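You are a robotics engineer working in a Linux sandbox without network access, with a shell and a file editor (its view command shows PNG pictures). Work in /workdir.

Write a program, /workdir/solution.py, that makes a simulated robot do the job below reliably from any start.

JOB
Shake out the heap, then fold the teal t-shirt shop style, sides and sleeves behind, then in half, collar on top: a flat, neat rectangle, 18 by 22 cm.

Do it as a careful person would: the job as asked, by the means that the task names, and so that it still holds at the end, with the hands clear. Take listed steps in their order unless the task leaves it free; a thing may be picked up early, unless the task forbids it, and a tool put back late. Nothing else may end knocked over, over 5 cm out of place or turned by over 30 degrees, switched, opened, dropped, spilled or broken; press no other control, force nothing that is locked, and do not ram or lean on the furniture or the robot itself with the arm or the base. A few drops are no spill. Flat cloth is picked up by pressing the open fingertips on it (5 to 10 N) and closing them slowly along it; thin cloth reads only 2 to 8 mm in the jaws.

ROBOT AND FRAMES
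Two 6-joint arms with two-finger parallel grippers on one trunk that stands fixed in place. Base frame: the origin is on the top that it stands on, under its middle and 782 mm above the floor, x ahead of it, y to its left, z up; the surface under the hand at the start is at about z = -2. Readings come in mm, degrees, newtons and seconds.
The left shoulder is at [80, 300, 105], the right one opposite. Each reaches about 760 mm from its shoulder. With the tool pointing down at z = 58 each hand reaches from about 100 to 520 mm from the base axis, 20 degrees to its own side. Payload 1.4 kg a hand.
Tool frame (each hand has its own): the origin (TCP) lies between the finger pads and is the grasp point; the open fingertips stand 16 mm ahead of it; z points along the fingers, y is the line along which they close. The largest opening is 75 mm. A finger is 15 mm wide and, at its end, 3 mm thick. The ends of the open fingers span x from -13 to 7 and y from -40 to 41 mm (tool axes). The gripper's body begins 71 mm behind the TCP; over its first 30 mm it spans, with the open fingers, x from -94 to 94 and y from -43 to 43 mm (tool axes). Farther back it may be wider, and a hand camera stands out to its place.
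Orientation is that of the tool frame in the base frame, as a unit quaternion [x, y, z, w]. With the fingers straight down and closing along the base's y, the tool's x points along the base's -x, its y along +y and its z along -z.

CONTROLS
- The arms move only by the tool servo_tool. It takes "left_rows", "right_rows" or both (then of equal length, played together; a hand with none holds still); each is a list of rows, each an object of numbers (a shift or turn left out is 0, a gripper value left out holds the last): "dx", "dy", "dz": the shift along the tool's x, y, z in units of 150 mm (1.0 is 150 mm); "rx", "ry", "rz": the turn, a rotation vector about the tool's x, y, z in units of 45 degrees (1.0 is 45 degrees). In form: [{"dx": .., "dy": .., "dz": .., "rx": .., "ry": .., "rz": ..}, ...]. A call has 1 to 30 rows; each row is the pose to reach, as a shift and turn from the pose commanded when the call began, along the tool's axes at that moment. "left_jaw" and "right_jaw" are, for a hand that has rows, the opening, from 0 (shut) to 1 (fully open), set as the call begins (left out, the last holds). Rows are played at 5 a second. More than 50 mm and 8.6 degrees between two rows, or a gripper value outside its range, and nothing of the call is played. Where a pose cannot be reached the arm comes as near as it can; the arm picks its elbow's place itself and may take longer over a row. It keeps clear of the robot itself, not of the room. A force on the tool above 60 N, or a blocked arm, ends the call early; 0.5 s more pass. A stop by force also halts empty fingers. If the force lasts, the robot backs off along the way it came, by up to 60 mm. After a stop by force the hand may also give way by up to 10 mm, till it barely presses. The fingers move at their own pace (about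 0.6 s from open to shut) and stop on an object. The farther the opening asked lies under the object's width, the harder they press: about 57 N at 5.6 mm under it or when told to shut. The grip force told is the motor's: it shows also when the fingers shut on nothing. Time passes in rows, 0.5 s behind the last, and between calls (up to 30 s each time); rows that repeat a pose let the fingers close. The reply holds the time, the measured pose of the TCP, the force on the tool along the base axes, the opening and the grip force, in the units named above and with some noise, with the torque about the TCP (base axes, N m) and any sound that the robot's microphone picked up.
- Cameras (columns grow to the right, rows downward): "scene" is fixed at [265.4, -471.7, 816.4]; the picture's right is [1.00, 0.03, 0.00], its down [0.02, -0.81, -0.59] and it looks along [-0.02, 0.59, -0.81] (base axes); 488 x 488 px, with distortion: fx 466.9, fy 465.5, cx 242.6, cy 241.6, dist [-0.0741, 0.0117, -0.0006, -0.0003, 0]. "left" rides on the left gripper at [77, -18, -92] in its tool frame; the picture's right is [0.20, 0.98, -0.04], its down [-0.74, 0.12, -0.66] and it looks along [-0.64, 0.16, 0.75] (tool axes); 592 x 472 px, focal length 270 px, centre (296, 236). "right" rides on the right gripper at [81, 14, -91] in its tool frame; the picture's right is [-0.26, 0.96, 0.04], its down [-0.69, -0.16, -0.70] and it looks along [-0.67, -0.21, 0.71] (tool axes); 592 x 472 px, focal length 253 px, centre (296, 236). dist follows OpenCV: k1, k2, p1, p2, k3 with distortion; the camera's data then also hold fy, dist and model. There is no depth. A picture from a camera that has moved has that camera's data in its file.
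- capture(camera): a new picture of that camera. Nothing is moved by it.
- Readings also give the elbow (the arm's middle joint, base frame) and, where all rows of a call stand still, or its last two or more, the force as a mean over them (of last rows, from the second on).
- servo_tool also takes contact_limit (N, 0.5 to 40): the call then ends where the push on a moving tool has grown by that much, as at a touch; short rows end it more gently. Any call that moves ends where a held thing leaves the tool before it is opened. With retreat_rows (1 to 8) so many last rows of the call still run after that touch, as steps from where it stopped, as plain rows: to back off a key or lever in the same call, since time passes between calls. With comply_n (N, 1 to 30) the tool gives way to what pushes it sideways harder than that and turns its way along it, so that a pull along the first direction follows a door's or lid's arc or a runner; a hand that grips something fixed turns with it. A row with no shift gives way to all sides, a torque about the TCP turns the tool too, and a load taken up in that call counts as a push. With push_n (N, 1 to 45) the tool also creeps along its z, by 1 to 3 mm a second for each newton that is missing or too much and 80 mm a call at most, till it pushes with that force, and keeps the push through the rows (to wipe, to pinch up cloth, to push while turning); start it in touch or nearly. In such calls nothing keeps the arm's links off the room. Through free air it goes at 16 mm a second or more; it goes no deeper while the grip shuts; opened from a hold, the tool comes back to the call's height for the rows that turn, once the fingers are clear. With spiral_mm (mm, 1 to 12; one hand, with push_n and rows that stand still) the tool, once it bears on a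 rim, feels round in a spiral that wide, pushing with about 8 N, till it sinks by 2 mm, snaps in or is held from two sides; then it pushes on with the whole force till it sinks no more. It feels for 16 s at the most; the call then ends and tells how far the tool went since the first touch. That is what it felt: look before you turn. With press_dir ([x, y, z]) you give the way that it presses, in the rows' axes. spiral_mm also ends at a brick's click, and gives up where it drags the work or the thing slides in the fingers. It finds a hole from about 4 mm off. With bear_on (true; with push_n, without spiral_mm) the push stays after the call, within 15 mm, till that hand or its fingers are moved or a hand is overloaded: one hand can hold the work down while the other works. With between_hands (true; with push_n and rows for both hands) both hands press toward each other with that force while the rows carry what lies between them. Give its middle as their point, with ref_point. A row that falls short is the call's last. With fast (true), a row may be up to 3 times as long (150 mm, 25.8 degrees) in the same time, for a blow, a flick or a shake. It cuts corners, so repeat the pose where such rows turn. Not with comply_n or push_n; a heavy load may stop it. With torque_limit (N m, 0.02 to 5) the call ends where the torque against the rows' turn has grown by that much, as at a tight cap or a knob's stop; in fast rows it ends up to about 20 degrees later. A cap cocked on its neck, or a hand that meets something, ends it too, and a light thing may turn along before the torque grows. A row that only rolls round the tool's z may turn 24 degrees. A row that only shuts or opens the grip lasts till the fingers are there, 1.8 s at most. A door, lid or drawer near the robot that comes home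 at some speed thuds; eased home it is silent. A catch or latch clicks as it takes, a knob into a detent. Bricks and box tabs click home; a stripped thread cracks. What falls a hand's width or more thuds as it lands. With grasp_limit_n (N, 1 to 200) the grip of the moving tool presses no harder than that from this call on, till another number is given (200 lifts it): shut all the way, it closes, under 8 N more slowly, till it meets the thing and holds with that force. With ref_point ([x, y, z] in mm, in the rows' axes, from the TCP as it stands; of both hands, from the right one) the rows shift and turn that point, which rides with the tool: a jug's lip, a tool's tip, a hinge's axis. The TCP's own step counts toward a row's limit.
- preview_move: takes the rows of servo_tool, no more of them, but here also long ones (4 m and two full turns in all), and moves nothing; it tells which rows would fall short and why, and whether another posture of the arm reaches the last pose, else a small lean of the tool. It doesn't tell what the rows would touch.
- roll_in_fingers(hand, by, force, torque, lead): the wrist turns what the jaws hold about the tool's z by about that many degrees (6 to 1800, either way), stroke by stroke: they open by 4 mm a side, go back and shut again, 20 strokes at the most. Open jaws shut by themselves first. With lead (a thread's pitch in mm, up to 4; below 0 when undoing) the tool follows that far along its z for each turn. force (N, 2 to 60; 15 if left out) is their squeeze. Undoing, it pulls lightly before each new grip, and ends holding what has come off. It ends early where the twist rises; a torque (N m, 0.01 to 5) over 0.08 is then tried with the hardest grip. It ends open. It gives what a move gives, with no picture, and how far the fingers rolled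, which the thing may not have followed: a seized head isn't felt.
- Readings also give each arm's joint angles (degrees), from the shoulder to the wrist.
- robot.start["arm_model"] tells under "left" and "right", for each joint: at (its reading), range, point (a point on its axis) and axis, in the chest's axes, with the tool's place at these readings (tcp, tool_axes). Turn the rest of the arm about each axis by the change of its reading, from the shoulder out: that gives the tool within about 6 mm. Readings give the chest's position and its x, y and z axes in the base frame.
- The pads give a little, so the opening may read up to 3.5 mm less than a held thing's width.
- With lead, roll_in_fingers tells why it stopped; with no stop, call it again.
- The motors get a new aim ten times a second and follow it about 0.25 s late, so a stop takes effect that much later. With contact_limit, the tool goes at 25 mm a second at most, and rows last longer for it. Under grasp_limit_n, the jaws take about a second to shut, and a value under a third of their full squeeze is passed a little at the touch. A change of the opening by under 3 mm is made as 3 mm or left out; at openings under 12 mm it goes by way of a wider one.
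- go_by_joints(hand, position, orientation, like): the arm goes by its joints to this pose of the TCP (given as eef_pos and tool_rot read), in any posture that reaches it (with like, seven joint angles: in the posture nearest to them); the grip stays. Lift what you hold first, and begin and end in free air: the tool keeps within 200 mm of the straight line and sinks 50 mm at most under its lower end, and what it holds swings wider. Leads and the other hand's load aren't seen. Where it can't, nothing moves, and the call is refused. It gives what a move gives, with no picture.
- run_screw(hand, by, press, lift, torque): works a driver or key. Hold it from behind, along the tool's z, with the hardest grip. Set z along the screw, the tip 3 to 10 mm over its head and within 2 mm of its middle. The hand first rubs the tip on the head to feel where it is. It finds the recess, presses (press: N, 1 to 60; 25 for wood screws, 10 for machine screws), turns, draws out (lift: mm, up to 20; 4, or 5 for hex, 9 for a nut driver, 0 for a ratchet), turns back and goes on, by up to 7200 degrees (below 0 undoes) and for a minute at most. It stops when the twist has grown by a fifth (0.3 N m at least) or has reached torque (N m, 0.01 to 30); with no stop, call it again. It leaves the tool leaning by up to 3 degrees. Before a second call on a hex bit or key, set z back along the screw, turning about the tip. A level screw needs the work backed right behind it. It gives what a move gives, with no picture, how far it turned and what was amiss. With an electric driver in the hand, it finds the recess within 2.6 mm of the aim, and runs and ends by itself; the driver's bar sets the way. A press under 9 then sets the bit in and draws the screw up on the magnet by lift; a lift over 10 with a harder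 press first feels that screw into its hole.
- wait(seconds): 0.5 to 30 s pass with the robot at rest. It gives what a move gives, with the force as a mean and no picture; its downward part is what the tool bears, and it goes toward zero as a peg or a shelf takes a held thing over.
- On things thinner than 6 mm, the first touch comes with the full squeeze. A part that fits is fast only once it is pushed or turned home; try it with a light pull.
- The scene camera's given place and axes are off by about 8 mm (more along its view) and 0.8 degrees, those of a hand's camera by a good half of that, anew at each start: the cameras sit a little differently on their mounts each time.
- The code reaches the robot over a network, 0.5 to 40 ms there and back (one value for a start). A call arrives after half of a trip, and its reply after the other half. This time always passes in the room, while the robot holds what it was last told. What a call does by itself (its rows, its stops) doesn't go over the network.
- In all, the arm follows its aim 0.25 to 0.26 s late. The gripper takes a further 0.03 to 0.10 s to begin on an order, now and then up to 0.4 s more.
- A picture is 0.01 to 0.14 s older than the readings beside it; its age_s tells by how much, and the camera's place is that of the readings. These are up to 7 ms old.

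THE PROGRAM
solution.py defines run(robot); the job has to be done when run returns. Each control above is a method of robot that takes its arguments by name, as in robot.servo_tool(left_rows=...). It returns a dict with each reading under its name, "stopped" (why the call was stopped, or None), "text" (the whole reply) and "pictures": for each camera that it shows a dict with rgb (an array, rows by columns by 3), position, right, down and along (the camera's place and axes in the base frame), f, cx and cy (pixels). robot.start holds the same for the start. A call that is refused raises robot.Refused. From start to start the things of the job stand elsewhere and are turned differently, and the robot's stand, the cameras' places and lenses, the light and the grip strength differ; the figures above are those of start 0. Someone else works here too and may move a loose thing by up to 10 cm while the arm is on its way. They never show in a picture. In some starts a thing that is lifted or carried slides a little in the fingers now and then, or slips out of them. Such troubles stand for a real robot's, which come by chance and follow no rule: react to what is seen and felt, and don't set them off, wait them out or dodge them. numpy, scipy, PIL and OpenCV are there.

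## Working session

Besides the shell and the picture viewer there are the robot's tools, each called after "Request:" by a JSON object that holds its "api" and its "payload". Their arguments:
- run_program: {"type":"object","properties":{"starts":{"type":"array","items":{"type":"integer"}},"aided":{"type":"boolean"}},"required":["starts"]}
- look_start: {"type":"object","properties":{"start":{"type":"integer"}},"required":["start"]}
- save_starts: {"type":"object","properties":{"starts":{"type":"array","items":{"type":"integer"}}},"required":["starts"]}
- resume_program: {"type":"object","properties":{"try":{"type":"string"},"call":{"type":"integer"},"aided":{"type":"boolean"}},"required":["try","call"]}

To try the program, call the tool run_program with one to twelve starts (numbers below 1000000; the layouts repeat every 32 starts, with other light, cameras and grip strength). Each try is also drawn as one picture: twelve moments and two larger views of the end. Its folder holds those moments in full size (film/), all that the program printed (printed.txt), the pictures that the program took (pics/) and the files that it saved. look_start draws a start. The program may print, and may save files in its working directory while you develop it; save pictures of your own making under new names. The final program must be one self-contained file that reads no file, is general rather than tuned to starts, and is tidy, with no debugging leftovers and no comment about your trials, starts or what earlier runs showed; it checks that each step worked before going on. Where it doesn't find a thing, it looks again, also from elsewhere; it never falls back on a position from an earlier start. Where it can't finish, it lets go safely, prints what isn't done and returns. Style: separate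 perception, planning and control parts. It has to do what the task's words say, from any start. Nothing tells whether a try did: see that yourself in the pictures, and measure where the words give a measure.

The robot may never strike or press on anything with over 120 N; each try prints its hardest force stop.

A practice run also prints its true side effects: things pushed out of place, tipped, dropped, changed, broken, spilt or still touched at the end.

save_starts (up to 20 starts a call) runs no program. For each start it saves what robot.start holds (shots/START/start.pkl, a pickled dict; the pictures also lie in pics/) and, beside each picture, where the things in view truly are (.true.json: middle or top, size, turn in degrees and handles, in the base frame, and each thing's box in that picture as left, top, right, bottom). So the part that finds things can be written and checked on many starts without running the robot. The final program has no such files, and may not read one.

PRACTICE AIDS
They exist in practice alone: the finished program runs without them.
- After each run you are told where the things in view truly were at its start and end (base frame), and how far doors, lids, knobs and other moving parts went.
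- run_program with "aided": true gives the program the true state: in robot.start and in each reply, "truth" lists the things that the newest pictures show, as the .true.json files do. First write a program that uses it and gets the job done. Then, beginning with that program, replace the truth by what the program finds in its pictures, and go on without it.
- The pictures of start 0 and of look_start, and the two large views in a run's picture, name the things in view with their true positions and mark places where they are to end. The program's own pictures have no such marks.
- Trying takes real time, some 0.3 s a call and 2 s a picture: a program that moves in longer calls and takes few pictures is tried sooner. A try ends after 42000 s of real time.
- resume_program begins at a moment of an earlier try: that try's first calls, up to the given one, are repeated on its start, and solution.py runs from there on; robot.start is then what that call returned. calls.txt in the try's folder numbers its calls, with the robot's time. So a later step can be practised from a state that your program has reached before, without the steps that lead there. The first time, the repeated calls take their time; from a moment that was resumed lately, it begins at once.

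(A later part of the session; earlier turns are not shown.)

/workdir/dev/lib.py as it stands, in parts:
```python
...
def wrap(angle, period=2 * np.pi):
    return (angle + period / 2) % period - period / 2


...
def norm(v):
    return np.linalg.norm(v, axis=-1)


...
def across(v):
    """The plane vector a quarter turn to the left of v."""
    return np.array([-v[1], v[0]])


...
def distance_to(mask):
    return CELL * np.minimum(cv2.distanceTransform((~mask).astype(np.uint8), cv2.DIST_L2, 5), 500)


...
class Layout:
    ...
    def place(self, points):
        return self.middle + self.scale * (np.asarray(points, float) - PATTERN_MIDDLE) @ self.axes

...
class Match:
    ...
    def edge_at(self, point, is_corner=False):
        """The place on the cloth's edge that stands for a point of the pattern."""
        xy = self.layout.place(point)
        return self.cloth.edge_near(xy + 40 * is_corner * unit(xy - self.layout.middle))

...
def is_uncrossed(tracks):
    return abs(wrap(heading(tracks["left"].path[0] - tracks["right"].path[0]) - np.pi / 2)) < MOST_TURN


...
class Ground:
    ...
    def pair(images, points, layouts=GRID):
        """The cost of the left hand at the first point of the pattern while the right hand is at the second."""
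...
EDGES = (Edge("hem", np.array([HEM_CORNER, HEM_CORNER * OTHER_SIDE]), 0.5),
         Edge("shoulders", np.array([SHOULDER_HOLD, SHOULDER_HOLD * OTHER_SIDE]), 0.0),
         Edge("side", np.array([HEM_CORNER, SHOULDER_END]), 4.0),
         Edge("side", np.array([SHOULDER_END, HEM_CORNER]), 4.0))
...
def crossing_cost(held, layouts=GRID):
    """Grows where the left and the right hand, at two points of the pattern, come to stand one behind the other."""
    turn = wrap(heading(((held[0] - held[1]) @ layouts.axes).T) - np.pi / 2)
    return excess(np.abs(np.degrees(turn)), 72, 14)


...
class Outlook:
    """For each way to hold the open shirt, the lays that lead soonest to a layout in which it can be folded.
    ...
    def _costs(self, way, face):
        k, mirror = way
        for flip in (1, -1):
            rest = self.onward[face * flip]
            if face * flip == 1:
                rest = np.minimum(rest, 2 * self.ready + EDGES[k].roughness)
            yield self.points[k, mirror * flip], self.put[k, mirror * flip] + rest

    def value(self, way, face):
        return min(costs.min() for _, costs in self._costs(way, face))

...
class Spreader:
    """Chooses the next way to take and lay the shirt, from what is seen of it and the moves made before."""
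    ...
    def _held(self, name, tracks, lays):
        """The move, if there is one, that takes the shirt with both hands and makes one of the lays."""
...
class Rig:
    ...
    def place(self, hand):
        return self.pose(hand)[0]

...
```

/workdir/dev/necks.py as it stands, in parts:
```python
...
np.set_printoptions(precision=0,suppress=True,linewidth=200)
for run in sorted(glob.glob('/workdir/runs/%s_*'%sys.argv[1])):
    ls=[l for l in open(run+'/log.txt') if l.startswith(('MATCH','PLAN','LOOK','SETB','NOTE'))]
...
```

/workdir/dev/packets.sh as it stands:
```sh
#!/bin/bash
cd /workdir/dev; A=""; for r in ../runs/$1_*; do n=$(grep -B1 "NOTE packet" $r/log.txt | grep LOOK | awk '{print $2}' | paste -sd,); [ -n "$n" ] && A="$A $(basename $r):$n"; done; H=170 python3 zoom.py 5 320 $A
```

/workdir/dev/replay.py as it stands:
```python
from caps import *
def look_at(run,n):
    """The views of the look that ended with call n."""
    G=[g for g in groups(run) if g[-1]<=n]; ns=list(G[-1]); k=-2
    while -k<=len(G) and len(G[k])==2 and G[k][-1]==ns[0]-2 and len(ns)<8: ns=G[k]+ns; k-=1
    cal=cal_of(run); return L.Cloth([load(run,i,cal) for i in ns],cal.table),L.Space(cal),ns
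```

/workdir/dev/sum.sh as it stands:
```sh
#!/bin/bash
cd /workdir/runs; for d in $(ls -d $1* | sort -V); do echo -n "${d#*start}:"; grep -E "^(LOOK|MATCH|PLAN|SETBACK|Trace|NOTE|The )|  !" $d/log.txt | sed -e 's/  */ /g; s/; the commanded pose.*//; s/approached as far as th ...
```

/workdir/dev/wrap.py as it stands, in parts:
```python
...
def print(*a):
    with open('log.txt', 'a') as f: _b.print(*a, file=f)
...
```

Request:
{"api": "run_program", "payload": {"starts": [192,198,202,209,211,213,215,218,220,221,222,223], "aided": true}}

```text
start 192: the program ran to its end; ended at 466 s after 329 calls; force stops 0; side effects: none; picture: runs/043_start192/film.png
truly, at the start (base frame, mm): teal t-shirt middle [277.0, 259.0, 21.0], its own corners (two of the hem, then the upper outer ends) [[252.0, 240.0, -1.0], [235.0, 181.0, -1.0], [240.0, 177.0, 15.0], [284.0, 305.0, -1.0]], the middle of its top edge [174.0, 226.0, 2.0], 23% lying open; green napkin middle [525.0, -191.0, -2.0], its own corners [[655.0, -331.0, -2.0], [666.0, -71.0, -2.0], [404.0, -56.0, -2.0], [392.0, -316.0, -2.0]], 100% lying open; bean bowl middle [726.0, 133.0, 23.0], turned 103.0 degrees; wind-up lantern middle [793.0, -297.0, 73.0], turned 144.0 degrees; lemon half middle [746.0, -131.0, 14.0], turned 91.0 degrees
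truly, at the end (base frame, mm): teal t-shirt middle [402.0, 122.0, 10.0], its own corners (two of the hem, then the upper outer ends) [[467.0, 215.0, 10.0], [481.0, 191.0, 15.0], [413.0, 115.0, 9.0], [336.0, 131.0, 7.0]], the middle of its top edge [457.0, 199.0, 7.0], 25% lying open; green napkin middle [525.0, -191.0, -2.0], its own corners [[655.0, -331.0, -2.0], [666.0, -71.0, -1.0], [404.0, -56.0, -2.0], [392.0, -316.0, -1.0]], 100% lying open; lantern crank middle [764.0, -276.0, 184.0], turned to 0.0 degrees (shut 0.0, open 360.0); bean bowl middle [726.0, 133.0, 23.0], turned 103.0 degrees
truly, parts that move: coffee mill crank turns from 0 (shut) to 360 (open) degrees: 0 at the start, 0 to 0 on the way, 0 at the end; lantern crank turns from 0 (shut) to 360 (open) degrees: 0 at the start, 0 to 0 on the way, 0 at the end; lantern switch turns from 0 (shut) to 60 (open) degrees: 0 at the start, 0 to 0 on the way, 0 at the end; coffee mill drawer slides from 0 (shut) to 75 (open) mm: 0 at the start, 0 to 0 on the way, 0 at the end

start 198: the program ran to its end; ended at 981 s after 731 calls; force stops 0; side effects: none; picture: runs/043_start198/film.png
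truly, at the start (base frame, mm): teal t-shirt middle [214.0, 314.0, 20.0], its own corners (two of the hem, then the upper outer ends) [[226.0, 295.0, -5.0], [264.0, 343.0, -5.0], [290.0, 379.0, -4.0], [190.0, 230.0, -5.0]], the middle of its top edge [317.0, 319.0, -4.0], 24% lying open; green napkin middle [523.0, -138.0, -6.0], its own corners [[668.0, -263.0, -6.0], [651.0, -4.0, -6.0], [388.0, -17.0, -6.0], [405.0, -277.0, -6.0]], 100% lying open; bean bowl middle [649.0, 182.0, 19.0], turned 117.0 degrees; lantern switch middle [767.0, -152.0, 26.0], turned to 0.0 degrees (shut 0.0, open 60.0); lantern crank middle [802.0, -223.0, 180.0], turned to 0.0 degrees (shut 0.0, open 360.0); lemon half middle [741.0, -49.0, 10.0], turned 141.0 degrees; wind-up lantern middle [823.0, -194.0, 69.0], turned -126.0 degrees
truly, at the end (base frame, mm): teal t-shirt middle [446.0, 92.0, 10.0], its own corners (two of the hem, then the upper outer ends) [[499.0, 185.0, 3.0], [530.0, 141.0, 6.0], [456.0, 81.0, 9.0], [461.0, 48.0, 8.0]], the middle of its top edge [526.0, 178.0, 9.0], 25% lying open; green napkin middle [510.0, -149.0, -6.0], its own corners [[659.0, -269.0, -6.0], [631.0, -10.0, -6.0], [370.0, -34.0, -6.0], [397.0, -293.0, -5.0]], 100% lying open
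truly, parts that move: lantern switch turns from 0 (shut) to 60 (open) degrees: 0 at the start, 0 to 0 on the way, 0 at the end; lantern crank turns from 0 (shut) to 360 (open) degrees: 0 at the start, 0 to 0 on the way, 0 at the end; coffee mill crank turns from 0 (shut) to 360 (open) degrees: 0 at the start, 0 to 0 on the way, 0 at the end; coffee mill drawer slides from 0 (shut) to 75 (open) mm: 0 at the start, 0 to 0 on the way, 0 at the end

start 202: the program ran to its end; ended at 454 s after 294 calls; force stops 0; side effects: none; picture: runs/043_start202/film.png
truly, at the start (base frame, mm): teal t-shirt middle [325.0, 268.0, 28.0], its own corners (two of the hem, then the upper outer ends) [[389.0, 312.0, 21.0], [311.0, 338.0, 18.0], [316.0, 348.0, 0.0], [387.0, 307.0, 0.0]], the middle of its top edge [318.0, 276.0, 2.0], 19% lying open; green napkin middle [490.0, -224.0, 0.0], its own corners [[612.0, -371.0, 0.0], [637.0, -112.0, 0.0], [375.0, -83.0, 0.0], [350.0, -342.0, 0.0]], 100% lying open; wind-up lantern middle [712.0, -329.0, 74.0], turned -178.0 degrees; lantern switch middle [709.0, -259.0, 31.0], turned to 0.0 degrees (shut 0.0, open 60.0); bean bowl middle [666.0, 114.0, 25.0], turned 114.0 degrees; lemon half middle [709.0, -154.0, 15.0], turned 131.0 degrees
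truly, at the end (base frame, mm): teal t-shirt middle [417.0, 49.0, 12.0], its own corners (two of the hem, then the upper outer ends) [[524.0, 102.0, 19.0], [515.0, 76.0, 13.0], [404.0, 54.0, 9.0], [352.0, 111.0, 5.0]], the middle of its top edge [512.0, 88.0, 19.0], 27% lying open; lantern crank middle [676.0, -331.0, 186.0], turned to 0.0 degrees (shut 0.0, open 360.0); green napkin middle [490.0, -224.0, 0.0], its own corners [[612.0, -371.0, 0.0], [637.0, -112.0, 0.0], [375.0, -83.0, 0.0], [350.0, -342.0, 0.0]], 100% lying open; wind-up lantern middle [712.0, -329.0, 74.0], turned -178.0 degrees; lantern switch middle [709.0, -259.0, 31.0], turned to 0.0 degrees (shut 0.0, open 60.0); bean bowl middle [666.0, 114.0, 25.0], turned 114.0 degrees; lemon half middle [709.0, -154.0, 15.0], turned 131.0 degrees
truly, parts that move: lantern switch turns from 0 (shut) to 60 (open) degrees: 0 at the start, 0 to 0 on the way, 0 at the end; lantern crank turns from 0 (shut) to 360 (open) degrees: 0 at the start, 0 to 0 on the way, 0 at the end; coffee mill drawer slides from 0 (shut) to 75 (open) mm: 0 at the start, 0 to 0 on the way, 0 at the end; coffee mill crank turns from 0 (shut) to 360 (open) degrees: -0 at the start, -0 to -0 on the way, -0 at the end

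start 209: the program ran to its end; ended at 910 s after 597 calls; force stops 0; side effects: none; picture: runs/043_start209/film.png
truly, at the start (base frame, mm): teal t-shirt middle [259.0, 299.0, 20.0], its own corners (two of the hem, then the upper outer ends) [[288.0, 362.0, 9.0], [217.0, 342.0, -7.0], [157.0, 276.0, -7.0], [305.0, 383.0, -7.0]], the middle of its top edge [244.0, 206.0, 4.0], 20% lying open; green napkin middle [474.0, -249.0, -7.0], its own corners [[603.0, -390.0, -7.0], [617.0, -130.0, -7.0], [354.0, -113.0, -7.0], [340.0, -372.0, -7.0]], 100% lying open; bean bowl middle [644.0, 130.0, 18.0], turned 130.0 degrees; lemon half middle [693.0, -180.0, 8.0], turned 55.0 degrees; lantern crank middle [746.0, -423.0, 178.0], turned to 0.0 degrees (shut 0.0, open 360.0); lantern switch middle [788.0, -356.0, 24.0], turned to 0.0 degrees (shut 0.0, open 60.0); wind-up lantern middle [781.0, -426.0, 67.0], turned 174.0 degrees; near right chair middle [500.0, 264.0, -261.0], turned -2.0 degrees
truly, at the end (base frame, mm): teal t-shirt middle [441.0, 20.0, 6.0], its own corners (two of the hem, then the upper outer ends) [[535.0, 57.0, 10.0], [536.0, 36.0, 5.0], [495.0, -43.0, -5.0], [412.0, 61.0, 1.0]], the middle of its top edge [534.0, 69.0, 8.0], 24% lying open; green napkin middle [474.0, -249.0, -7.0], its own corners [[603.0, -390.0, -7.0], [617.0, -130.0, -7.0], [354.0, -113.0, -7.0], [340.0, -373.0, -7.0]], 100% lying open; bean bowl middle [644.0, 130.0, 18.0], turned 130.0 degrees; lantern crank middle [746.0, -423.0, 178.0], turned to 0.0 degrees (shut 0.0, open 360.0); lemon half middle [693.0, -180.0, 8.0], turned 55.0 degrees
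truly, parts that move: lantern crank turns from 0 (shut) to 360 (open) degrees: 0 at the start, 0 to 0 on the way, 0 at the end; lantern switch turns from 0 (shut) to 60 (open) degrees: 0 at the start, 0 to 0 on the way, 0 at the end; coffee mill crank turns from 0 (shut) to 360 (open) degrees: 0 at the start, 0 to 0 on the way, 0 at the end; coffee mill drawer slides from 0 (shut) to 75 (open) mm: 0 at the start, 0 to 0 on the way, 0 at the end

start 211: the program ran to its end; ended at 355 s after 267 calls; force stops 0; side effects: none; picture: runs/043_start211/film.png
truly, at the start (base frame, mm): teal t-shirt middle [424.0, 221.0, 21.0], its own corners (two of the hem, then the upper outer ends) [[445.0, 171.0, -5.0], [406.0, 292.0, -5.0], [389.0, 333.0, 3.0], [490.0, 135.0, -5.0]], the middle of its top edge [507.0, 284.0, -5.0], 24% lying open; green napkin middle [665.0, -201.0, -6.0], its own corners [[798.0, -338.0, -6.0], [802.0, -78.0, -6.0], [539.0, -70.0, -6.0], [535.0, -330.0, -6.0]], 100% lying open
truly, at the end (base frame, mm): teal t-shirt middle [432.0, 80.0, 7.0], its own corners (two of the hem, then the upper outer ends) [[488.0, 156.0, 11.0], [500.0, 136.0, 7.0], [455.0, 52.0, 3.0], [420.0, 85.0, 1.0]], the middle of its top edge [524.0, 144.0, 1.0], 25% lying open; green napkin middle [665.0, -201.0, -6.0], its own corners [[798.0, -338.0, -6.0], [802.0, -78.0, -6.0], [539.0, -70.0, -6.0], [535.0, -330.0, -6.0]], 100% lying open
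truly, parts that move: coffee mill crank turns from 0 (shut) to 360 (open) degrees: 0 at the start, 0 to 0 on the way, 0 at the end; lantern switch turns from 0 (shut) to 60 (open) degrees: 0 at the start, 0 to 0 on the way, 0 at the end

start 213: the program ran to its end; ended at 284 s after 225 calls; force stops 0; side effects: none; picture: runs/043_start213/film.png
truly, at the start (base frame, mm): teal t-shirt middle [293.0, 287.0, 22.0], its own corners (two of the hem, then the upper outer ends) [[303.0, 283.0, -3.0], [252.0, 253.0, -3.0], [234.0, 272.0, 6.0], [325.0, 356.0, -4.0]], the middle of its top edge [189.0, 330.0, -2.0], 25% lying open; green napkin middle [536.0, -242.0, -4.0], its own corners [[666.0, -382.0, -4.0], [677.0, -122.0, -4.0], [414.0, -108.0, -4.0], [404.0, -368.0, -4.0]], 100% lying open; lantern switch middle [708.0, -373.0, 28.0], turned to 0.0 degrees (shut 0.0, open 60.0); lantern crank middle [721.0, -451.0, 182.0], turned to 0.0 degrees (shut 0.0, open 360.0); wind-up lantern middle [750.0, -430.0, 71.0], turned -143.0 degrees; bean bowl middle [676.0, 35.0, 21.0], turned 113.0 degrees; lemon half middle [772.0, -169.0, 12.0], turned 130.0 degrees
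truly, at the end (base frame, mm): teal t-shirt middle [440.0, 35.0, 9.0], its own corners (two of the hem, then the upper outer ends) [[536.0, 123.0, 7.0], [569.0, 15.0, 12.0], [438.0, -10.0, 5.0], [376.0, 85.0, 5.0]], the middle of its top edge [525.0, 58.0, 7.0], 26% lying open; green napkin middle [536.0, -242.0, -4.0], its own corners [[666.0, -382.0, -4.0], [677.0, -122.0, -4.0], [414.0, -108.0, -4.0], [404.0, -368.0, -4.0]], 100% lying open; lantern crank middle [721.0, -451.0, 182.0], turned to 0.0 degrees (shut 0.0, open 360.0); lantern switch middle [708.0, -373.0, 28.0], turned to 0.0 degrees (shut 0.0, open 60.0); bean bowl middle [676.0, 35.0, 21.0], turned 113.0 degrees
truly, parts that move: lantern switch turns from 0 (shut) to 60 (open) degrees: 0 at the start, 0 to 0 on the way, 0 at the end; lantern crank turns from 0 (shut) to 360 (open) degrees: 0 at the start, 0 to 0 on the way, 0 at the end; coffee mill crank turns from 0 (shut) to 360 (open) degrees: 0 at the start, 0 to 0 on the way, 0 at the end

start 215: the program ran to its end; ended at 452 s after 316 calls; force stops 0; side effects: none; picture: runs/043_start215/film.png
truly, at the start (base frame, mm): teal t-shirt middle [415.0, 295.0, 30.0], its own corners (two of the hem, then the upper outer ends) [[459.0, 299.0, -4.0], [425.0, 240.0, -4.0], [416.0, 269.0, -4.0], [479.0, 327.0, -3.0]], the middle of its top edge [317.0, 264.0, -2.0], 17% lying open; green napkin middle [655.0, -149.0, -5.0], its own corners [[789.0, -286.0, -5.0], [793.0, -26.0, -5.0], [530.0, -19.0, -5.0], [526.0, -279.0, -5.0]], 100% lying open
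truly, at the end (base frame, mm): teal t-shirt middle [394.0, 97.0, 8.0], its own corners (two of the hem, then the upper outer ends) [[443.0, 186.0, 7.0], [466.0, 169.0, 4.0], [418.0, 77.0, 4.0], [325.0, 87.0, 3.0]], the middle of its top edge [465.0, 183.0, 4.0], 25% lying open; green napkin middle [655.0, -149.0, -5.0], its own corners [[789.0, -286.0, -5.0], [793.0, -26.0, -5.0], [530.0, -19.0, -5.0], [526.0, -279.0, -5.0]], 100% lying open
truly, parts that move: coffee mill crank turns from 0 (shut) to 360 (open) degrees: 0 at the start, 0 to 0 on the way, 0 at the end; lantern crank turns from 0 (shut) to 360 (open) degrees: 0 at the start, 0 to 0 on the way, 0 at the end; lantern switch turns from 0 (shut) to 60 (open) degrees: 0 at the start, 0 to 0 on the way, 0 at the end

start 218: the program ran to its end; ended at 483 s after 326 calls; force stops 0; side effects: none; picture: runs/043_start218/film.png
truly, at the start (base frame, mm): teal t-shirt middle [376.0, 244.0, 32.0], its own corners (two of the hem, then the upper outer ends) [[283.0, 251.0, 8.0], [335.0, 210.0, 1.0], [360.0, 178.0, 1.0], [346.0, 272.0, 67.0]], the middle of its top edge [348.0, 151.0, 16.0], 18% lying open; green napkin middle [567.0, -270.0, 0.0], its own corners [[685.0, -421.0, 0.0], [717.0, -162.0, 0.0], [457.0, -126.0, 0.0], [424.0, -385.0, 0.0]], 100% lying open; lemon half middle [787.0, -214.0, 16.0], turned 110.0 degrees; lantern switch middle [799.0, -397.0, 32.0], turned to 0.0 degrees (shut 0.0, open 60.0); wind-up lantern middle [797.0, -467.0, 75.0], turned 179.0 degrees
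truly, at the end (base frame, mm): teal t-shirt middle [475.0, 42.0, 13.0], its own corners (two of the hem, then the upper outer ends) [[549.0, 129.0, 17.0], [561.0, 57.0, 13.0], [490.0, 89.0, 10.0], [508.0, 7.0, 13.0]], the middle of its top edge [559.0, 110.0, 15.0], 27% lying open; green napkin middle [567.0, -270.0, 0.0], its own corners [[685.0, -421.0, 0.0], [717.0, -162.0, 0.0], [457.0, -127.0, 0.0], [424.0, -385.0, 0.0]], 100% lying open; lantern crank middle [761.0, -466.0, 186.0], turned to 0.0 degrees (shut 0.0, open 360.0)
truly, parts that move: lantern switch turns from 0 (shut) to 60 (open) degrees: 0 at the start, 0 to 0 on the way, 0 at the end; lantern crank turns from 0 (shut) to 360 (open) degrees: 0 at the start, 0 to 0 on the way, 0 at the end; coffee mill crank turns from 0 (shut) to 360 (open) degrees: 0 at the start, 0 to 0 on the way, 0 at the end; coffee mill drawer slides from 0 (shut) to 75 (open) mm: 0 at the start, 0 to 0 on the way, 0 at the end

start 220: the program ran to its end; ended at 467 s after 345 calls; force stops 0; side effects: none; picture: runs/043_start220/film.png
truly, at the start (base frame, mm): teal t-shirt middle [373.0, 352.0, 21.0], its own corners (two of the hem, then the upper outer ends) [[334.0, 356.0, -6.0], [344.0, 296.0, -6.0], [385.0, 321.0, 9.0], [339.0, 405.0, -7.0]], the middle of its top edge [323.0, 258.0, -6.0], 22% lying open; green napkin middle [622.0, -170.0, -7.0], its own corners [[757.0, -305.0, -7.0], [759.0, -45.0, -7.0], [496.0, -40.0, -7.0], [494.0, -300.0, -7.0]], 100% lying open; lantern crank middle [819.0, -247.0, 179.0], turned to 0.0 degrees (shut 0.0, open 360.0); wind-up lantern middle [841.0, -275.0, 67.0], turned 129.0 degrees; bean bowl middle [805.0, 144.0, 18.0], turned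 97.0 degrees
truly, at the end (base frame, mm): teal t-shirt middle [435.0, 106.0, 7.0], its own corners (two of the hem, then the upper outer ends) [[486.0, 181.0, 2.0], [502.0, 144.0, 8.0], [428.0, 86.0, -2.0], [401.0, 131.0, 1.0]], the middle of its top edge [510.0, 193.0, -5.0], 26% lying open; green napkin middle [622.0, -170.0, -7.0], its own corners [[757.0, -305.0, -7.0], [759.0, -45.0, -7.0], [496.0, -40.0, -7.0], [494.0, -300.0, -7.0]], 100% lying open; lantern crank middle [819.0, -247.0, 179.0], turned to 0.0 degrees (shut 0.0, open 360.0)
truly, parts that move: lantern crank turns from 0 (shut) to 360 (open) degrees: 0 at the start, 0 to 0 on the way, 0 at the end; coffee mill crank turns from 0 (shut) to 360 (open) degrees: 0 at the start, 0 to 0 on the way, 0 at the end; lantern switch turns from 0 (shut) to 60 (open) degrees: 0 at the start, 0 to 0 on the way, 0 at the end

start 221: the program ran to its end; ended at 357 s after 261 calls; force stops 0; side effects: none; picture: runs/043_start221/film.png
truly, at the start (base frame, mm): teal t-shirt middle [232.0, 264.0, 23.0], its own corners (two of the hem, then the upper outer ends) [[188.0, 254.0, -5.0], [176.0, 317.0, -5.0], [242.0, 305.0, -5.0], [217.0, 172.0, -6.0]], the middle of its top edge [315.0, 358.0, -4.0], 21% lying open; green napkin middle [552.0, -209.0, -6.0], its own corners [[692.0, -339.0, -6.0], [683.0, -78.0, -6.0], [420.0, -85.0, -6.0], [429.0, -344.0, -6.0]], 100% lying open; bean bowl middle [659.0, 169.0, 19.0], turned 52.0 degrees; lemon half middle [754.0, -116.0, 10.0], turned 73.0 degrees; lantern switch middle [809.0, -294.0, 25.0], turned to 0.0 degrees (shut 0.0, open 60.0); lantern crank middle [819.0, -372.0, 180.0], turned to 0.0 degrees (shut 0.0,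 open 360.0)
truly, at the end (base frame, mm): teal t-shirt middle [502.0, 150.0, 8.0], its own corners (two of the hem, then the upper outer ends) [[529.0, 248.0, 9.0], [570.0, 208.0, 1.0], [523.0, 156.0, 2.0], [480.0, 172.0, 3.0]], the middle of its top edge [559.0, 240.0, 14.0], 25% lying open; green napkin middle [552.0, -209.0, -6.0], its own corners [[692.0, -339.0, -6.0], [683.0, -78.0, -6.0], [420.0, -85.0, -6.0], [429.0, -344.0, -6.0]], 100% lying open; bean bowl middle [659.0, 169.0, 19.0], turned 52.0 degrees; lantern crank middle [819.0, -372.0, 180.0], turned to 0.0 degrees (shut 0.0, open 360.0)
truly, parts that move: lantern switch turns from 0 (shut) to 60 (open) degrees: 0 at the start, 0 to 0 on the way, 0 at the end; lantern crank turns from 0 (shut) to 360 (open) degrees: 0 at the start, 0 to 0 on the way, 0 at the end; coffee mill crank turns from 0 (shut) to 360 (open) degrees: -0 at the start, -0 to -0 on the way, -0 at the end; coffee mill drawer slides from 0 (shut) to 75 (open) mm: 0 at the start, 0 to 0 on the way, 0 at the end

start 222: the program ran to its end; ended at 325 s after 254 calls; force stops 0; side effects: none; picture: runs/043_start222/film.png
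truly, at the start (base frame, mm): teal t-shirt middle [342.0, 221.0, 18.0], its own corners (two of the hem, then the upper outer ends) [[326.0, 245.0, -8.0], [267.0, 255.0, -8.0], [276.0, 251.0, 13.0], [415.0, 268.0, 3.0]], the middle of its top edge [324.0, 324.0, -8.0], 23% lying open; green napkin middle [515.0, -274.0, -9.0], its own corners [[639.0, -420.0, -9.0], [661.0, -160.0, -8.0], [399.0, -135.0, -9.0], [377.0, -394.0, -8.0]], 100% lying open; lemon half middle [735.0, -207.0, 7.0], turned 130.0 degrees; bean bowl middle [689.0, 86.0, 16.0], turned 50.0 degrees; wind-up lantern middle [768.0, -371.0, 66.0], turned 162.0 degrees; lantern switch middle [789.0, -305.0, 23.0], turned to 0.0 degrees (shut 0.0, open 60.0)
truly, at the end (base frame, mm): teal t-shirt middle [414.0, 107.0, 3.0], its own corners (two of the hem, then the upper outer ends) [[473.0, 183.0, 6.0], [494.0, 179.0, 6.0], [400.0, 96.0, 4.0], [347.0, 151.0, -1.0]], the middle of its top edge [500.0, 167.0, 8.0], 25% lying open; green napkin middle [515.0, -274.0, -9.0], its own corners [[639.0, -420.0, -9.0], [661.0, -160.0, -8.0], [399.0, -134.0, -9.0], [377.0, -394.0, -9.0]], 100% lying open; lantern crank middle [734.0, -360.0, 177.0], turned to 0.0 degrees (shut 0.0, open 360.0); bean bowl middle [689.0, 86.0, 16.0], turned 50.0 degrees; lemon half middle [735.0, -207.0, 7.0], turned 130.0 degrees
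truly, parts that move: lantern switch turns from 0 (shut) to 60 (open) degrees: 0 at the start, 0 to 0 on the way, 0 at the end; lantern crank turns from 0 (shut) to 360 (open) degrees: 0 at the start, 0 to 0 on the way, 0 at the end; coffee mill crank turns from 0 (shut) to 360 (open) degrees: 0 at the start, 0 to 0 on the way, 0 at the end

start 223: the program ran to its end; ended at 827 s after 527 calls; force stops 0; side effects: none; picture: runs/043_start223/film.png
truly, at the start (base frame, mm): teal t-shirt middle [285.0, 204.0, 31.0], its own corners (two of the hem, then the upper outer ends) [[257.0, 158.0, -2.0], [206.0, 167.0, -2.0], [298.0, 153.0, -2.0], [335.0, 139.0, -2.0]], the middle of its top edge [228.0, 289.0, -2.0], 18% lying open; green napkin middle [564.0, -195.0, -3.0], its own corners [[703.0, -326.0, -3.0], [697.0, -66.0, -3.0], [434.0, -69.0, -3.0], [440.0, -329.0, -3.0]], 100% lying open; bean bowl middle [744.0, 180.0, 22.0], turned 81.0 degrees; lemon half middle [772.0, -101.0, 13.0], turned 151.0 degrees
truly, at the end (base frame, mm): teal t-shirt middle [432.0, 95.0, 10.0], its own corners (two of the hem, then the upper outer ends) [[503.0, 180.0, 11.0], [497.0, 166.0, 12.0], [471.0, 34.0, 7.0], [373.0, 108.0, 6.0]], the middle of its top edge [495.0, 179.0, 16.0], 23% lying open; green napkin middle [564.0, -195.0, -3.0], its own corners [[703.0, -326.0, -3.0], [697.0, -66.0, -3.0], [434.0, -69.0, -3.0], [440.0, -329.0, -2.0]], 100% lying open; lantern crank middle [838.0, -318.0, 183.0], turned to 0.0 degrees (shut 0.0, open 360.0); bean bowl middle [744.0, 180.0, 22.0], turned 81.0 degrees
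truly, parts that move: lantern crank turns from 0 (shut) to 360 (open) degrees: 0 at the start, 0 to 0 on the way, 0 at the end; coffee mill crank turns from 0 (shut) to 360 (open) degrees: 0 at the start, 0 to 0 on the way, 0 at the end; lantern switch turns from 0 (shut) to 60 (open) degrees: 0 at the start, 0 to 0 on the way, 0 at the end
```

```bash
cd /workdir; dev/sum.sh 043 | sed 's/|The shirt is folded[^|]*|/OK/; s/NOTE packet//'; dev/packets.sh 043
```

```text
192: #24[.24] heap #41[.33] end #58[.34] ends<(-145) #90[.61] corn<(-155) #117[f23 U] hem>(20) #137[f108s64 D] shou<(25) #160[f106s58 D] hem>(20) #184[f63s26 D] shou<(25) #206[f28s13 D] hem>(20) #230[f6s2 D][f6] SIDE+ #248[f6] SLIDE #264[f6] SIDE- #284[f6] SLIDE #297[f8] HALVE #312 BRUSHr #320 PATr #329 | 175x212 fill 0.95 front 1| OK t466.0 w3722
198: #27[.25] heap #50[.34] end #70[.34] ends<(-140) #99[f81s0 D] corn<(165) #122[f68 U] side<(105) #142[f24 U] hem>(45) #167[.47] corn<(-150) #196[f30 U] hem>(25) #222[f14s0 D][f14] SIDE+ #240[f11] SLIDE #255[f20] SLIDE #271[f22] SLIDE #287[f28] SLIDE #303[f28] SLIDE #320[f28] SLIDE #336 #345[f79s114 D] shou<(30) |the way is not clear carry_out/pinch/press/move/follow| #360[f83s114 D] shou<(35) #386[f32s97 D] hem>(30) #413[f10s4 D][f10] SIDE+ #434[f8] SIDE- #455[f10] HALVE #473 BRUSHr #484 PATr #496 | 208x215 fill 0.93 front 1| #505[.25] heap #525[.32] end #545[.42] ends<(-115) #565[f185s0 D] side<(-70) #587[f94s0 D] shou<(25) #616[f9s0 D][f9] SLIDE #633[f10] SIDE- #654[f6] SLIDE #670[f7] SIDE+ #689[f11] HALVE #708 BRUSHr #719 PATr #731 |NOTE packet 177x232 fill 0.91 front 1| OK t980.8 w6306
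202: #27[.18] heap #50[.18] end #67[.36] ends<(-150) #94[f105s162 D] hem>(20) #117[f100 U] shou<(0) #140[f90 U] shou<(0) #160[f84 U] side>(20) #183[f16s39 D] shou<(20) #203[f7s40 D] hem>(20) #228[f6s12 D][f6] SIDE+ #244[f9] SIDE- #262[f10] HALVE #277 BRUSHr #285 PATr #294 | 195x218 fill 0.92 front 1| OK t453.8 w3890
209: #24[.19] heap #41[.34] end #58[.38] ends<(170) #80[.41] corn<(-155) #106[f56 U] shou<(5) #126[f41 U] shou<(5) #146[f34 U] shou<(5) #166[f30 U] shou<(5) #186[f6 U] side>(20) #210[f48s47 D] shou<(20) #233[f14s12 D][f14] SIDE+ #249[f17] SLIDE #262[f16] SIDE- #280[f15] SLIDE #294[f16] HALVE #310 BRUSHr #318 PATr #327 | 203x213 fill 0.94 front 1| #333[.25] heap #350[.30] end #367[.34] ends<(170) #388[.57] end #407[.33] ends<(170) #430[.53] corn<(-155) #457[f76 U] hem>(30) #478[f47s2 D] shou<(15) #505[f25s0 D] hem>(20) #529[f4s11 D][f4] SIDE+ #547[f12] SIDE- #565[f12] HALVE #580 BRUSHr #588 PATr #597 |NOTE packet 174x213 fill 0.94 front 1| OK t909.9 w6532
211: #24[.25] heap #46[.34] end #68[.35] ends<(-140) #95[f111 U] hem<(-165) #119[f6s17 D] side<(-70) #147[f83s0 D] shou<(40) #171[f7s37 D] hem>(45) #198[f10s0 D][f10] SIDE+ #214[f9] SIDE- #232[f10] HALVE #250 BRUSHr #258 PATr #267 | 178x222 fill 0.93 front 1| OK t354.6 w3022
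213: #27[.26] heap #50[.30] end #70[.35] ends<(-150) #97[f144s83 D] side<(20) #126[f119s48 D] hem>(25) #157[f6s6 D][f6] SIDE+ #175[f10] SIDE- #193[f6] HALVE #208 BRUSHr #216 PATr #225 | 187x215 fill 0.93 front 1| OK t284.0 w2377
215: #27[.19] heap #45[.38] end #62[.40] ends<(-135) #87[.61] corn<(-155) #110[f38 U] shou<(65) #131[f25 U] side<(70) #153[f28s12 D] shou<(55) #178[f27s54 D] shou<(55) #201[f50s87 D] hem>(50) #226[f35s15 D] shou<(55) #247[f7s6 D][f7] SIDE- #265[f7] SIDE+ #281[f6] HALVE #299 BRUSHr #307 PATr #316 | 193x208 fill 0.92 front 1| OK t452.4 w3864
218: #24[.20] heap #41[.39] end #58[.43] corn<(160) #82[f174s0 D] shou<(0) #105[f18 U] shou<(0) #125[f15 U] shou<(0) #146[f12 U] shou<(0) #167[f10 U] side>(20) #191[f33s69 D] shou<(35) #211[f49s57 D] shou<(35) #231[f6s58 D] hem>(25) #255[f7s2 D][f7] SIDE+ #276[f17] SIDE- #294[f8] HALVE #309 BRUSHr #317 PATr #326 | 198x217 fill 0.95 front 1| OK t483.4 w3821
220: #27[.22] heap #51[.21] end #69[.26] ends<(155) #96[.49] corn<(-155) #123[f53 U] shou<(45) #149[f11s44 D] shou<(45) #171[f8s17 D] hem>(35) #197[f96s38 D] shou<(40) #218[f109s60 D] hem>(35) #245[f52s0 D] shou<(45) #270[f9s0 D][f9] SIDE+ #292[f8] SIDE- #310[f8] HALVE #328 BRUSHr #336 PATr #345 | 189x225 fill 0.92 front 1| OK t466.4 w3678
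221: #21[.21] heap |the way is not clear carry_out/pinch/press/travel/passage| #31[.21] heap |the way is not clear carry_out/pinch/press/travel/passage| #38[.21] heap #55[.34] end #72[.31] ends<(-145) #97[f117s72 D] hem>(35) #121[f45s16 D] shou<(25) #141[f13s30 D] shou<(25) #161[f12s4 D][f12] SIDE- |the cloth is not in the fingers stroke/pinch/check_held| #179[f11] SIDE- #197[f10] SIDE+ #214[f9] SLIDE #227[f7] HALVE #244 BRUSHr #252 PATr #261 | 182x221 fill 0.93 front 1| OK t357.0 w2967
222: #24[.24] heap #41[.26] end #58[.32] ends<(170) #83[f67s56 D] hem>(20) #108[f102s67 D] shou<(20) #131[f12s14 D][f12] SIDE+ #149[f10] SLIDE #165[f10] SIDE- |the cloth is not in the fingers stroke/pinch/check_held| #185[f10] SIDE- #205[f7] SLIDE #219[f9] HALVE #237 BRUSHr #245 PATr #254 | 183x217 fill 0.93 front 1| OK t325.1 w2592
223: #21[.18] heap #38[.43] corn<(-160) #62[.61] corn<(-160) #86[f121s88 D] side>(25) #111[f9s18 D] shou<(30) #135[f6s20 D] hem>(30) #158[f6s7 D][f6] SIDE- #176[f11] SIDE+ #191 #197[.42] heap #214[.22] end #231[.28] ends<(-150) #258[.44] corn<(-155) #280[f82 U] side>(-60) #302[f8 U] shou<(30) #324[f42s39 D] shou<(30) #345[f53s38 D] hem>(25) #368[f76s26 D] shou<(30) #390[f76s19 D] hem>(30) #414[f64s25 D] shou<(30) #440[f7s16 D][f7] SIDE- #463[f7] SIDE+ #480[f15] SLIDE #493[f16] HALVE #510 BRUSHr #518 PATr #527 | 167x222 fill 0.92 front 1| OK t827.4 w6157
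```

View /workdir/view/m.jpg

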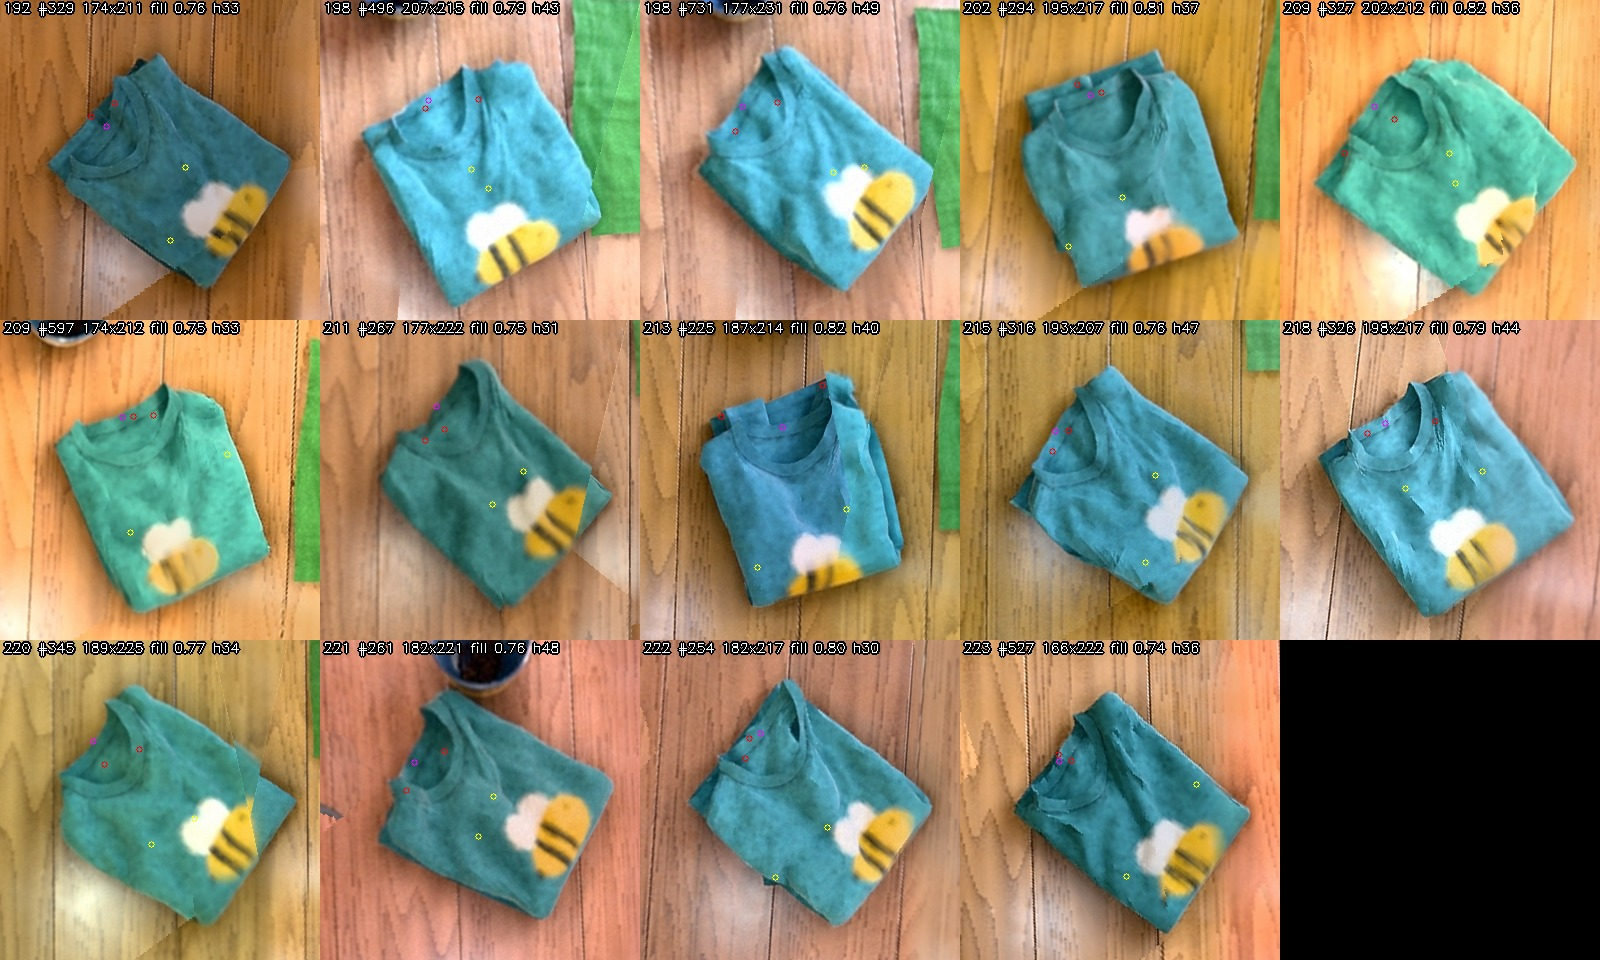

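```bash
cd /workdir/dev; cat > t.py <<'E'
from replay import *
import itertools
for r,n in (('043_start218',82),('043_start218',105),('043_start218',125),('043_start209',106),('043_start209',146),('043_start202',117),('042_start172',103)):
    C,S,_=look_at('/workdir/runs/'+r,n); S.to_standing=L.distance_to(C.standing); sp=L.Spreader(S,C); M=sp.match
    O=L.Outlook(sp.ground); face=-1 if M.face_up else 1
    print(r,n,'face',face,M.layout.middle,np.degrees(L.wrap(M.layout.hemward)).round(),'min ready %.1f'%O.ready.min())
    for way,points in O.points.items():
        e=L.EDGES[way[0]]; tips=[M.edge_at(p,p[1]==0) for p in points]; miss=L.norm(M.layout.place(points)-tips).max()
        tracks={h:t._replace(closing=L.across(t.closing)) if p[1]>0 else t for h,t,p in zip(L.HANDS,map(sp._track,tips),points)}
        if not L.is_uncrossed(tracks): continue
        lays=O.lays(way,face); mv=next(sp._held(e.name,tracks,lays),None); y=(mv.lays if mv else lays)[0]
        print('   ',e.name,way,'val %.1f miss %.0f cross %.1f pinch %.2f'%(O.value(way,face),miss,L.crossing_cost(points,M.layout),sp.ground.pair(sp.ground.pinch,points,M.layout)),'ok' if mv else 'NO',y.layout.middle,round(np.degrees(y.layout.hemward)),y.sense,[round(float(c.min()),1) for _,c in O._costs(way,face)])
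E
python3 t.py; grep -E "^(MATCH|PLAN)" ../runs/043_start198/log.txt | sed -n 9,24p | cut -c1-150
```

```text
043_start218 82 face 1 [296.4  61.9] -158.0 min ready 1.1
    hem (0, -1) val 8.0 miss 190 cross 0.0 pinch 2.94 ok [400.  10.] -165 -1.0 [8.0, 9.6]
    shoulders (1, -1) val 7.0 miss 3 cross 0.0 pinch 0.26 ok [380.   0.] 0 -1.0 [7.0, 8.6]
    side (3, 1) val 6.5 miss 34 cross 0.0 pinch 1.27 ok [360.  30.] -65 1.0 [6.5, 8.0]
    side (3, -1) val 5.2 miss 190 cross 0.0 pinch 1.77 ok [360. -10.] -70 -1.0 [5.2, 8.9]
043_start218 105 face -1 [379.1  -2.3] -4.0 min ready 0.8
    hem (0, 1) val 7.1 miss 29 cross 0.0 pinch 2.30 NO [340.  40.] 75 -1.0 [8.6, 7.1]
    shoulders (1, 1) val 6.3 miss 6 cross 0.0 pinch 0.02 ok [380.   0.] 0 -1.0 [7.7, 6.3]
    side (2, -1) val 5.3 miss 18 cross 2.6 pinch 3.39 NO [350.  20.] 65 -1.0 [8.9, 5.3]
    side (3, 1) val 5.0 miss 29 cross 1.1 pinch 2.39 NO [360. -10.] -70 -1.0 [8.5, 5.0]
    side (3, -1) val 6.0 miss 18 cross 0.9 pinch 2.26 NO [370.  20.] -70 1.0 [7.6, 6.0]
043_start218 125 face -1 [378.3  -6.3] -5.0 min ready 0.8
    hem (0, 1) val 7.0 miss 25 cross 0.0 pinch 2.30 NO [330.  20.] 75 -1.0 [8.5, 7.0]
    shoulders (1, 1) val 6.2 miss 10 cross 0.0 pinch 0.02 ok [380.   0.] 0 -1.0 [7.6, 6.2]
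    side (2, -1) val 5.2 miss 18 cross 2.8 pinch 3.43 NO [350.  20.] 65 -1.0 [8.7, 5.2]
    side (3, 1) val 4.9 miss 25 cross 0.9 pinch 2.35 NO [360. -10.] -70 -1.0 [8.3, 4.9]
    side (3, -1) val 5.8 miss 18 cross 0.8 pinch 2.26 NO [370.  20.] -70 1.0 [7.5, 5.8]
043_start209 106 face -1 [291.5  68.7] 2.0 min ready 1.4
    hem (0, 1) val 9.0 miss 48 cross 0.0 pinch 0.51 ok [400.  30.] -160 -1.0 [11.6, 9.0]
    shoulders (1, 1) val 7.7 miss 40 cross 0.0 pinch 3.11 ok [370.  10.] 5 -1.0 [9.5, 7.7]
    side (2, 1) val 9.3 miss 48 cross 1.2 pinch 1.28 ok [350.  40.] 20 1.0 [9.7, 9.3]
    side (2, -1) val 7.8 miss 35 cross 1.4 pinch 0.79 ok [360.  60.] 25 -1.0 [12.2, 7.8]
    side (3, 1) val 6.4 miss 48 cross 2.2 pinch 4.76 NO [350. -10.] -70 -1.0 [11.4, 6.4]
    side (3, -1) val 8.9 miss 35 cross 2.0 pinch 0.55 ok [360.  50.] -60 1.0 [9.3, 8.9]
043_start209 146 face -1 [357.3  -9.4] -4.0 min ready 0.9
    hem (0, 1) val 7.9 miss 7 cross 0.0 pinch 4.02 NO [320.  70.] 70 -1.0 [9.6, 7.9]
    shoulders (1, 1) val 6.7 miss 24 cross 0.0 pinch 0.13 ok [370.  10.] 5 -1.0 [8.3, 6.7]
    side (2, 1) val 7.6 miss 11 cross 2.3 pinch 3.64 NO [390.  80.] 80 1.0 [8.6, 7.6]
    side (2, -1) val 6.4 miss 20 cross 2.5 pinch 2.83 NO [380.  80.] 80 -1.0 [9.5, 6.4]
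    side (3, 1) val 5.4 miss 11 cross 1.1 pinch 4.10 NO [350. -10.] -70 -1.0 [9.2, 5.4]
    side (3, -1) val 6.8 miss 20 cross 1.0 pinch 1.72 NO [360.  30.] -65 1.0 [8.0, 6.8]
043_start202 117 face -1 [333.   10.6] 21.0 min ready 1.6
    hem (0, 1) val 9.1 miss 12 cross 0.0 pinch 0.62 ok [400.  30.] -160 -1.0 [11.4, 9.1]
    shoulders (1, 1) val 7.9 miss 53 cross 0.0 pinch 0.47 ok [370.   0.] 0 -1.0 [9.6, 7.9]
    side (2, 1) val 8.5 miss 30 cross 0.0 pinch 0.28 ok [350.  40.] 20 1.0 [9.0, 8.5]
    side (2, -1) val 7.5 miss 29 cross 0.0 pinch 1.30 NO [360.  60.] 25 -1.0 [11.5, 7.5]
042_start172 103 face -1 [381.8   9.9] 0.0 min ready 1.0
    hem (0, 1) val 7.5 miss 29 cross 0.0 pinch 1.28 ok [400.  10.] -165 -1.0 [9.2, 7.5]
    shoulders (1, 1) val 6.6 miss 9 cross 0.0 pinch 0.01 ok [380.   0.] 0 -1.0 [8.1, 6.6]
    side (2, 1) val 7.3 miss 18 cross 1.5 pinch 0.33 ok [360.  40.] 20 1.0 [7.4, 7.3]
    side (2, -1) val 6.2 miss 29 cross 1.7 pinch 2.53 NO [330.  20.] 65 -1.0 [9.5, 6.2]
    side (3, 1) val 5.3 miss 18 cross 1.8 pinch 2.52 NO [350. -10.] -70 -1.0 [8.8, 5.3]
    side (3, -1) val 6.6 miss 29 cross 1.6 pinch 1.26 ok [360.  30.] -65 1.0 [7.9, 6.6]
MATCH 222 a0.87 c0.95 f14 D(381,30,24)  k0.943
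PLAN SIDE+ l(487,229 f69 l-20) r(205,192 f69 l38) [519.1 155.3  10.    0. ] [297.5 -24.4  14.    0. ]
MATCH 240 a0.64 c0.93 f11 D(378,29,28) + k0.944 [81.5 82.9 85.6 87.  82.2]
PLAN SLIDE l(505,153 f-62 l10) r(229,9 f118 l30) [432.  258.8   0.   -0. ] [149.8 127.2   0.   -0. ]
MATCH 255 a0.66 c0.94 f20 D(305,142,22) + k0.953 [87.1 84.4 83.  83.6 82.4]
PLAN SLIDE l(445,254 f-53 l10) r(153,138 f112 l30) [433.3 270.    0.    0.1] [148.3 137.1   0.    0.1]
MATCH 271 a0.66 c0.93 f22 D(303,147,23) + k0.959 [89.5 83.3 82.6 84.2 83.2]
PLAN SLIDE l(509,103 f-67 l10) r(218,-20 f113 l10) [507.4 103.5   0.    0. ] [220.7 -30.2   0.    0. ]
MATCH 287 a0.66 c0.93 f28 D(304,147,23) + k0.959 [89.9 84.1 82.9 83.9 82.7]
PLAN SLIDE l(510,102 f-67 l10) r(218,-20 f113 l10) [507.6 103.4   0.    0. ] [220.7 -30.4   0.    0. ]
MATCH 303 a0.67 c0.93 f28 D(303,146,23) + k0.960 [87.9 83.7 82.4 83.8 83.3]
PLAN SLIDE l(510,103 f-67 l10) r(218,-22 f113 l10) [507.8 103.4   0.    0. ] [220.6 -30.5   0.    0. ]
MATCH 320 a0.66 c0.93 f28 D(304,146,23) + k0.960 [88.6 83.3 82.7 84.3 83.9]
PLAN SLIDE l(510,104 f-67 l10) r(219,-22 f113 l10) [507.7 103.4   0.    0. ] [220.6 -30.5   0.    0. ]
PLAN shou<(340,50,30) l(134,145 f45 l-30) r(191,-10 f128 l10)
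PLAN shou<(340,30,35) l(131,144 f50 l-30) r(191,-11 f128 l10)
```

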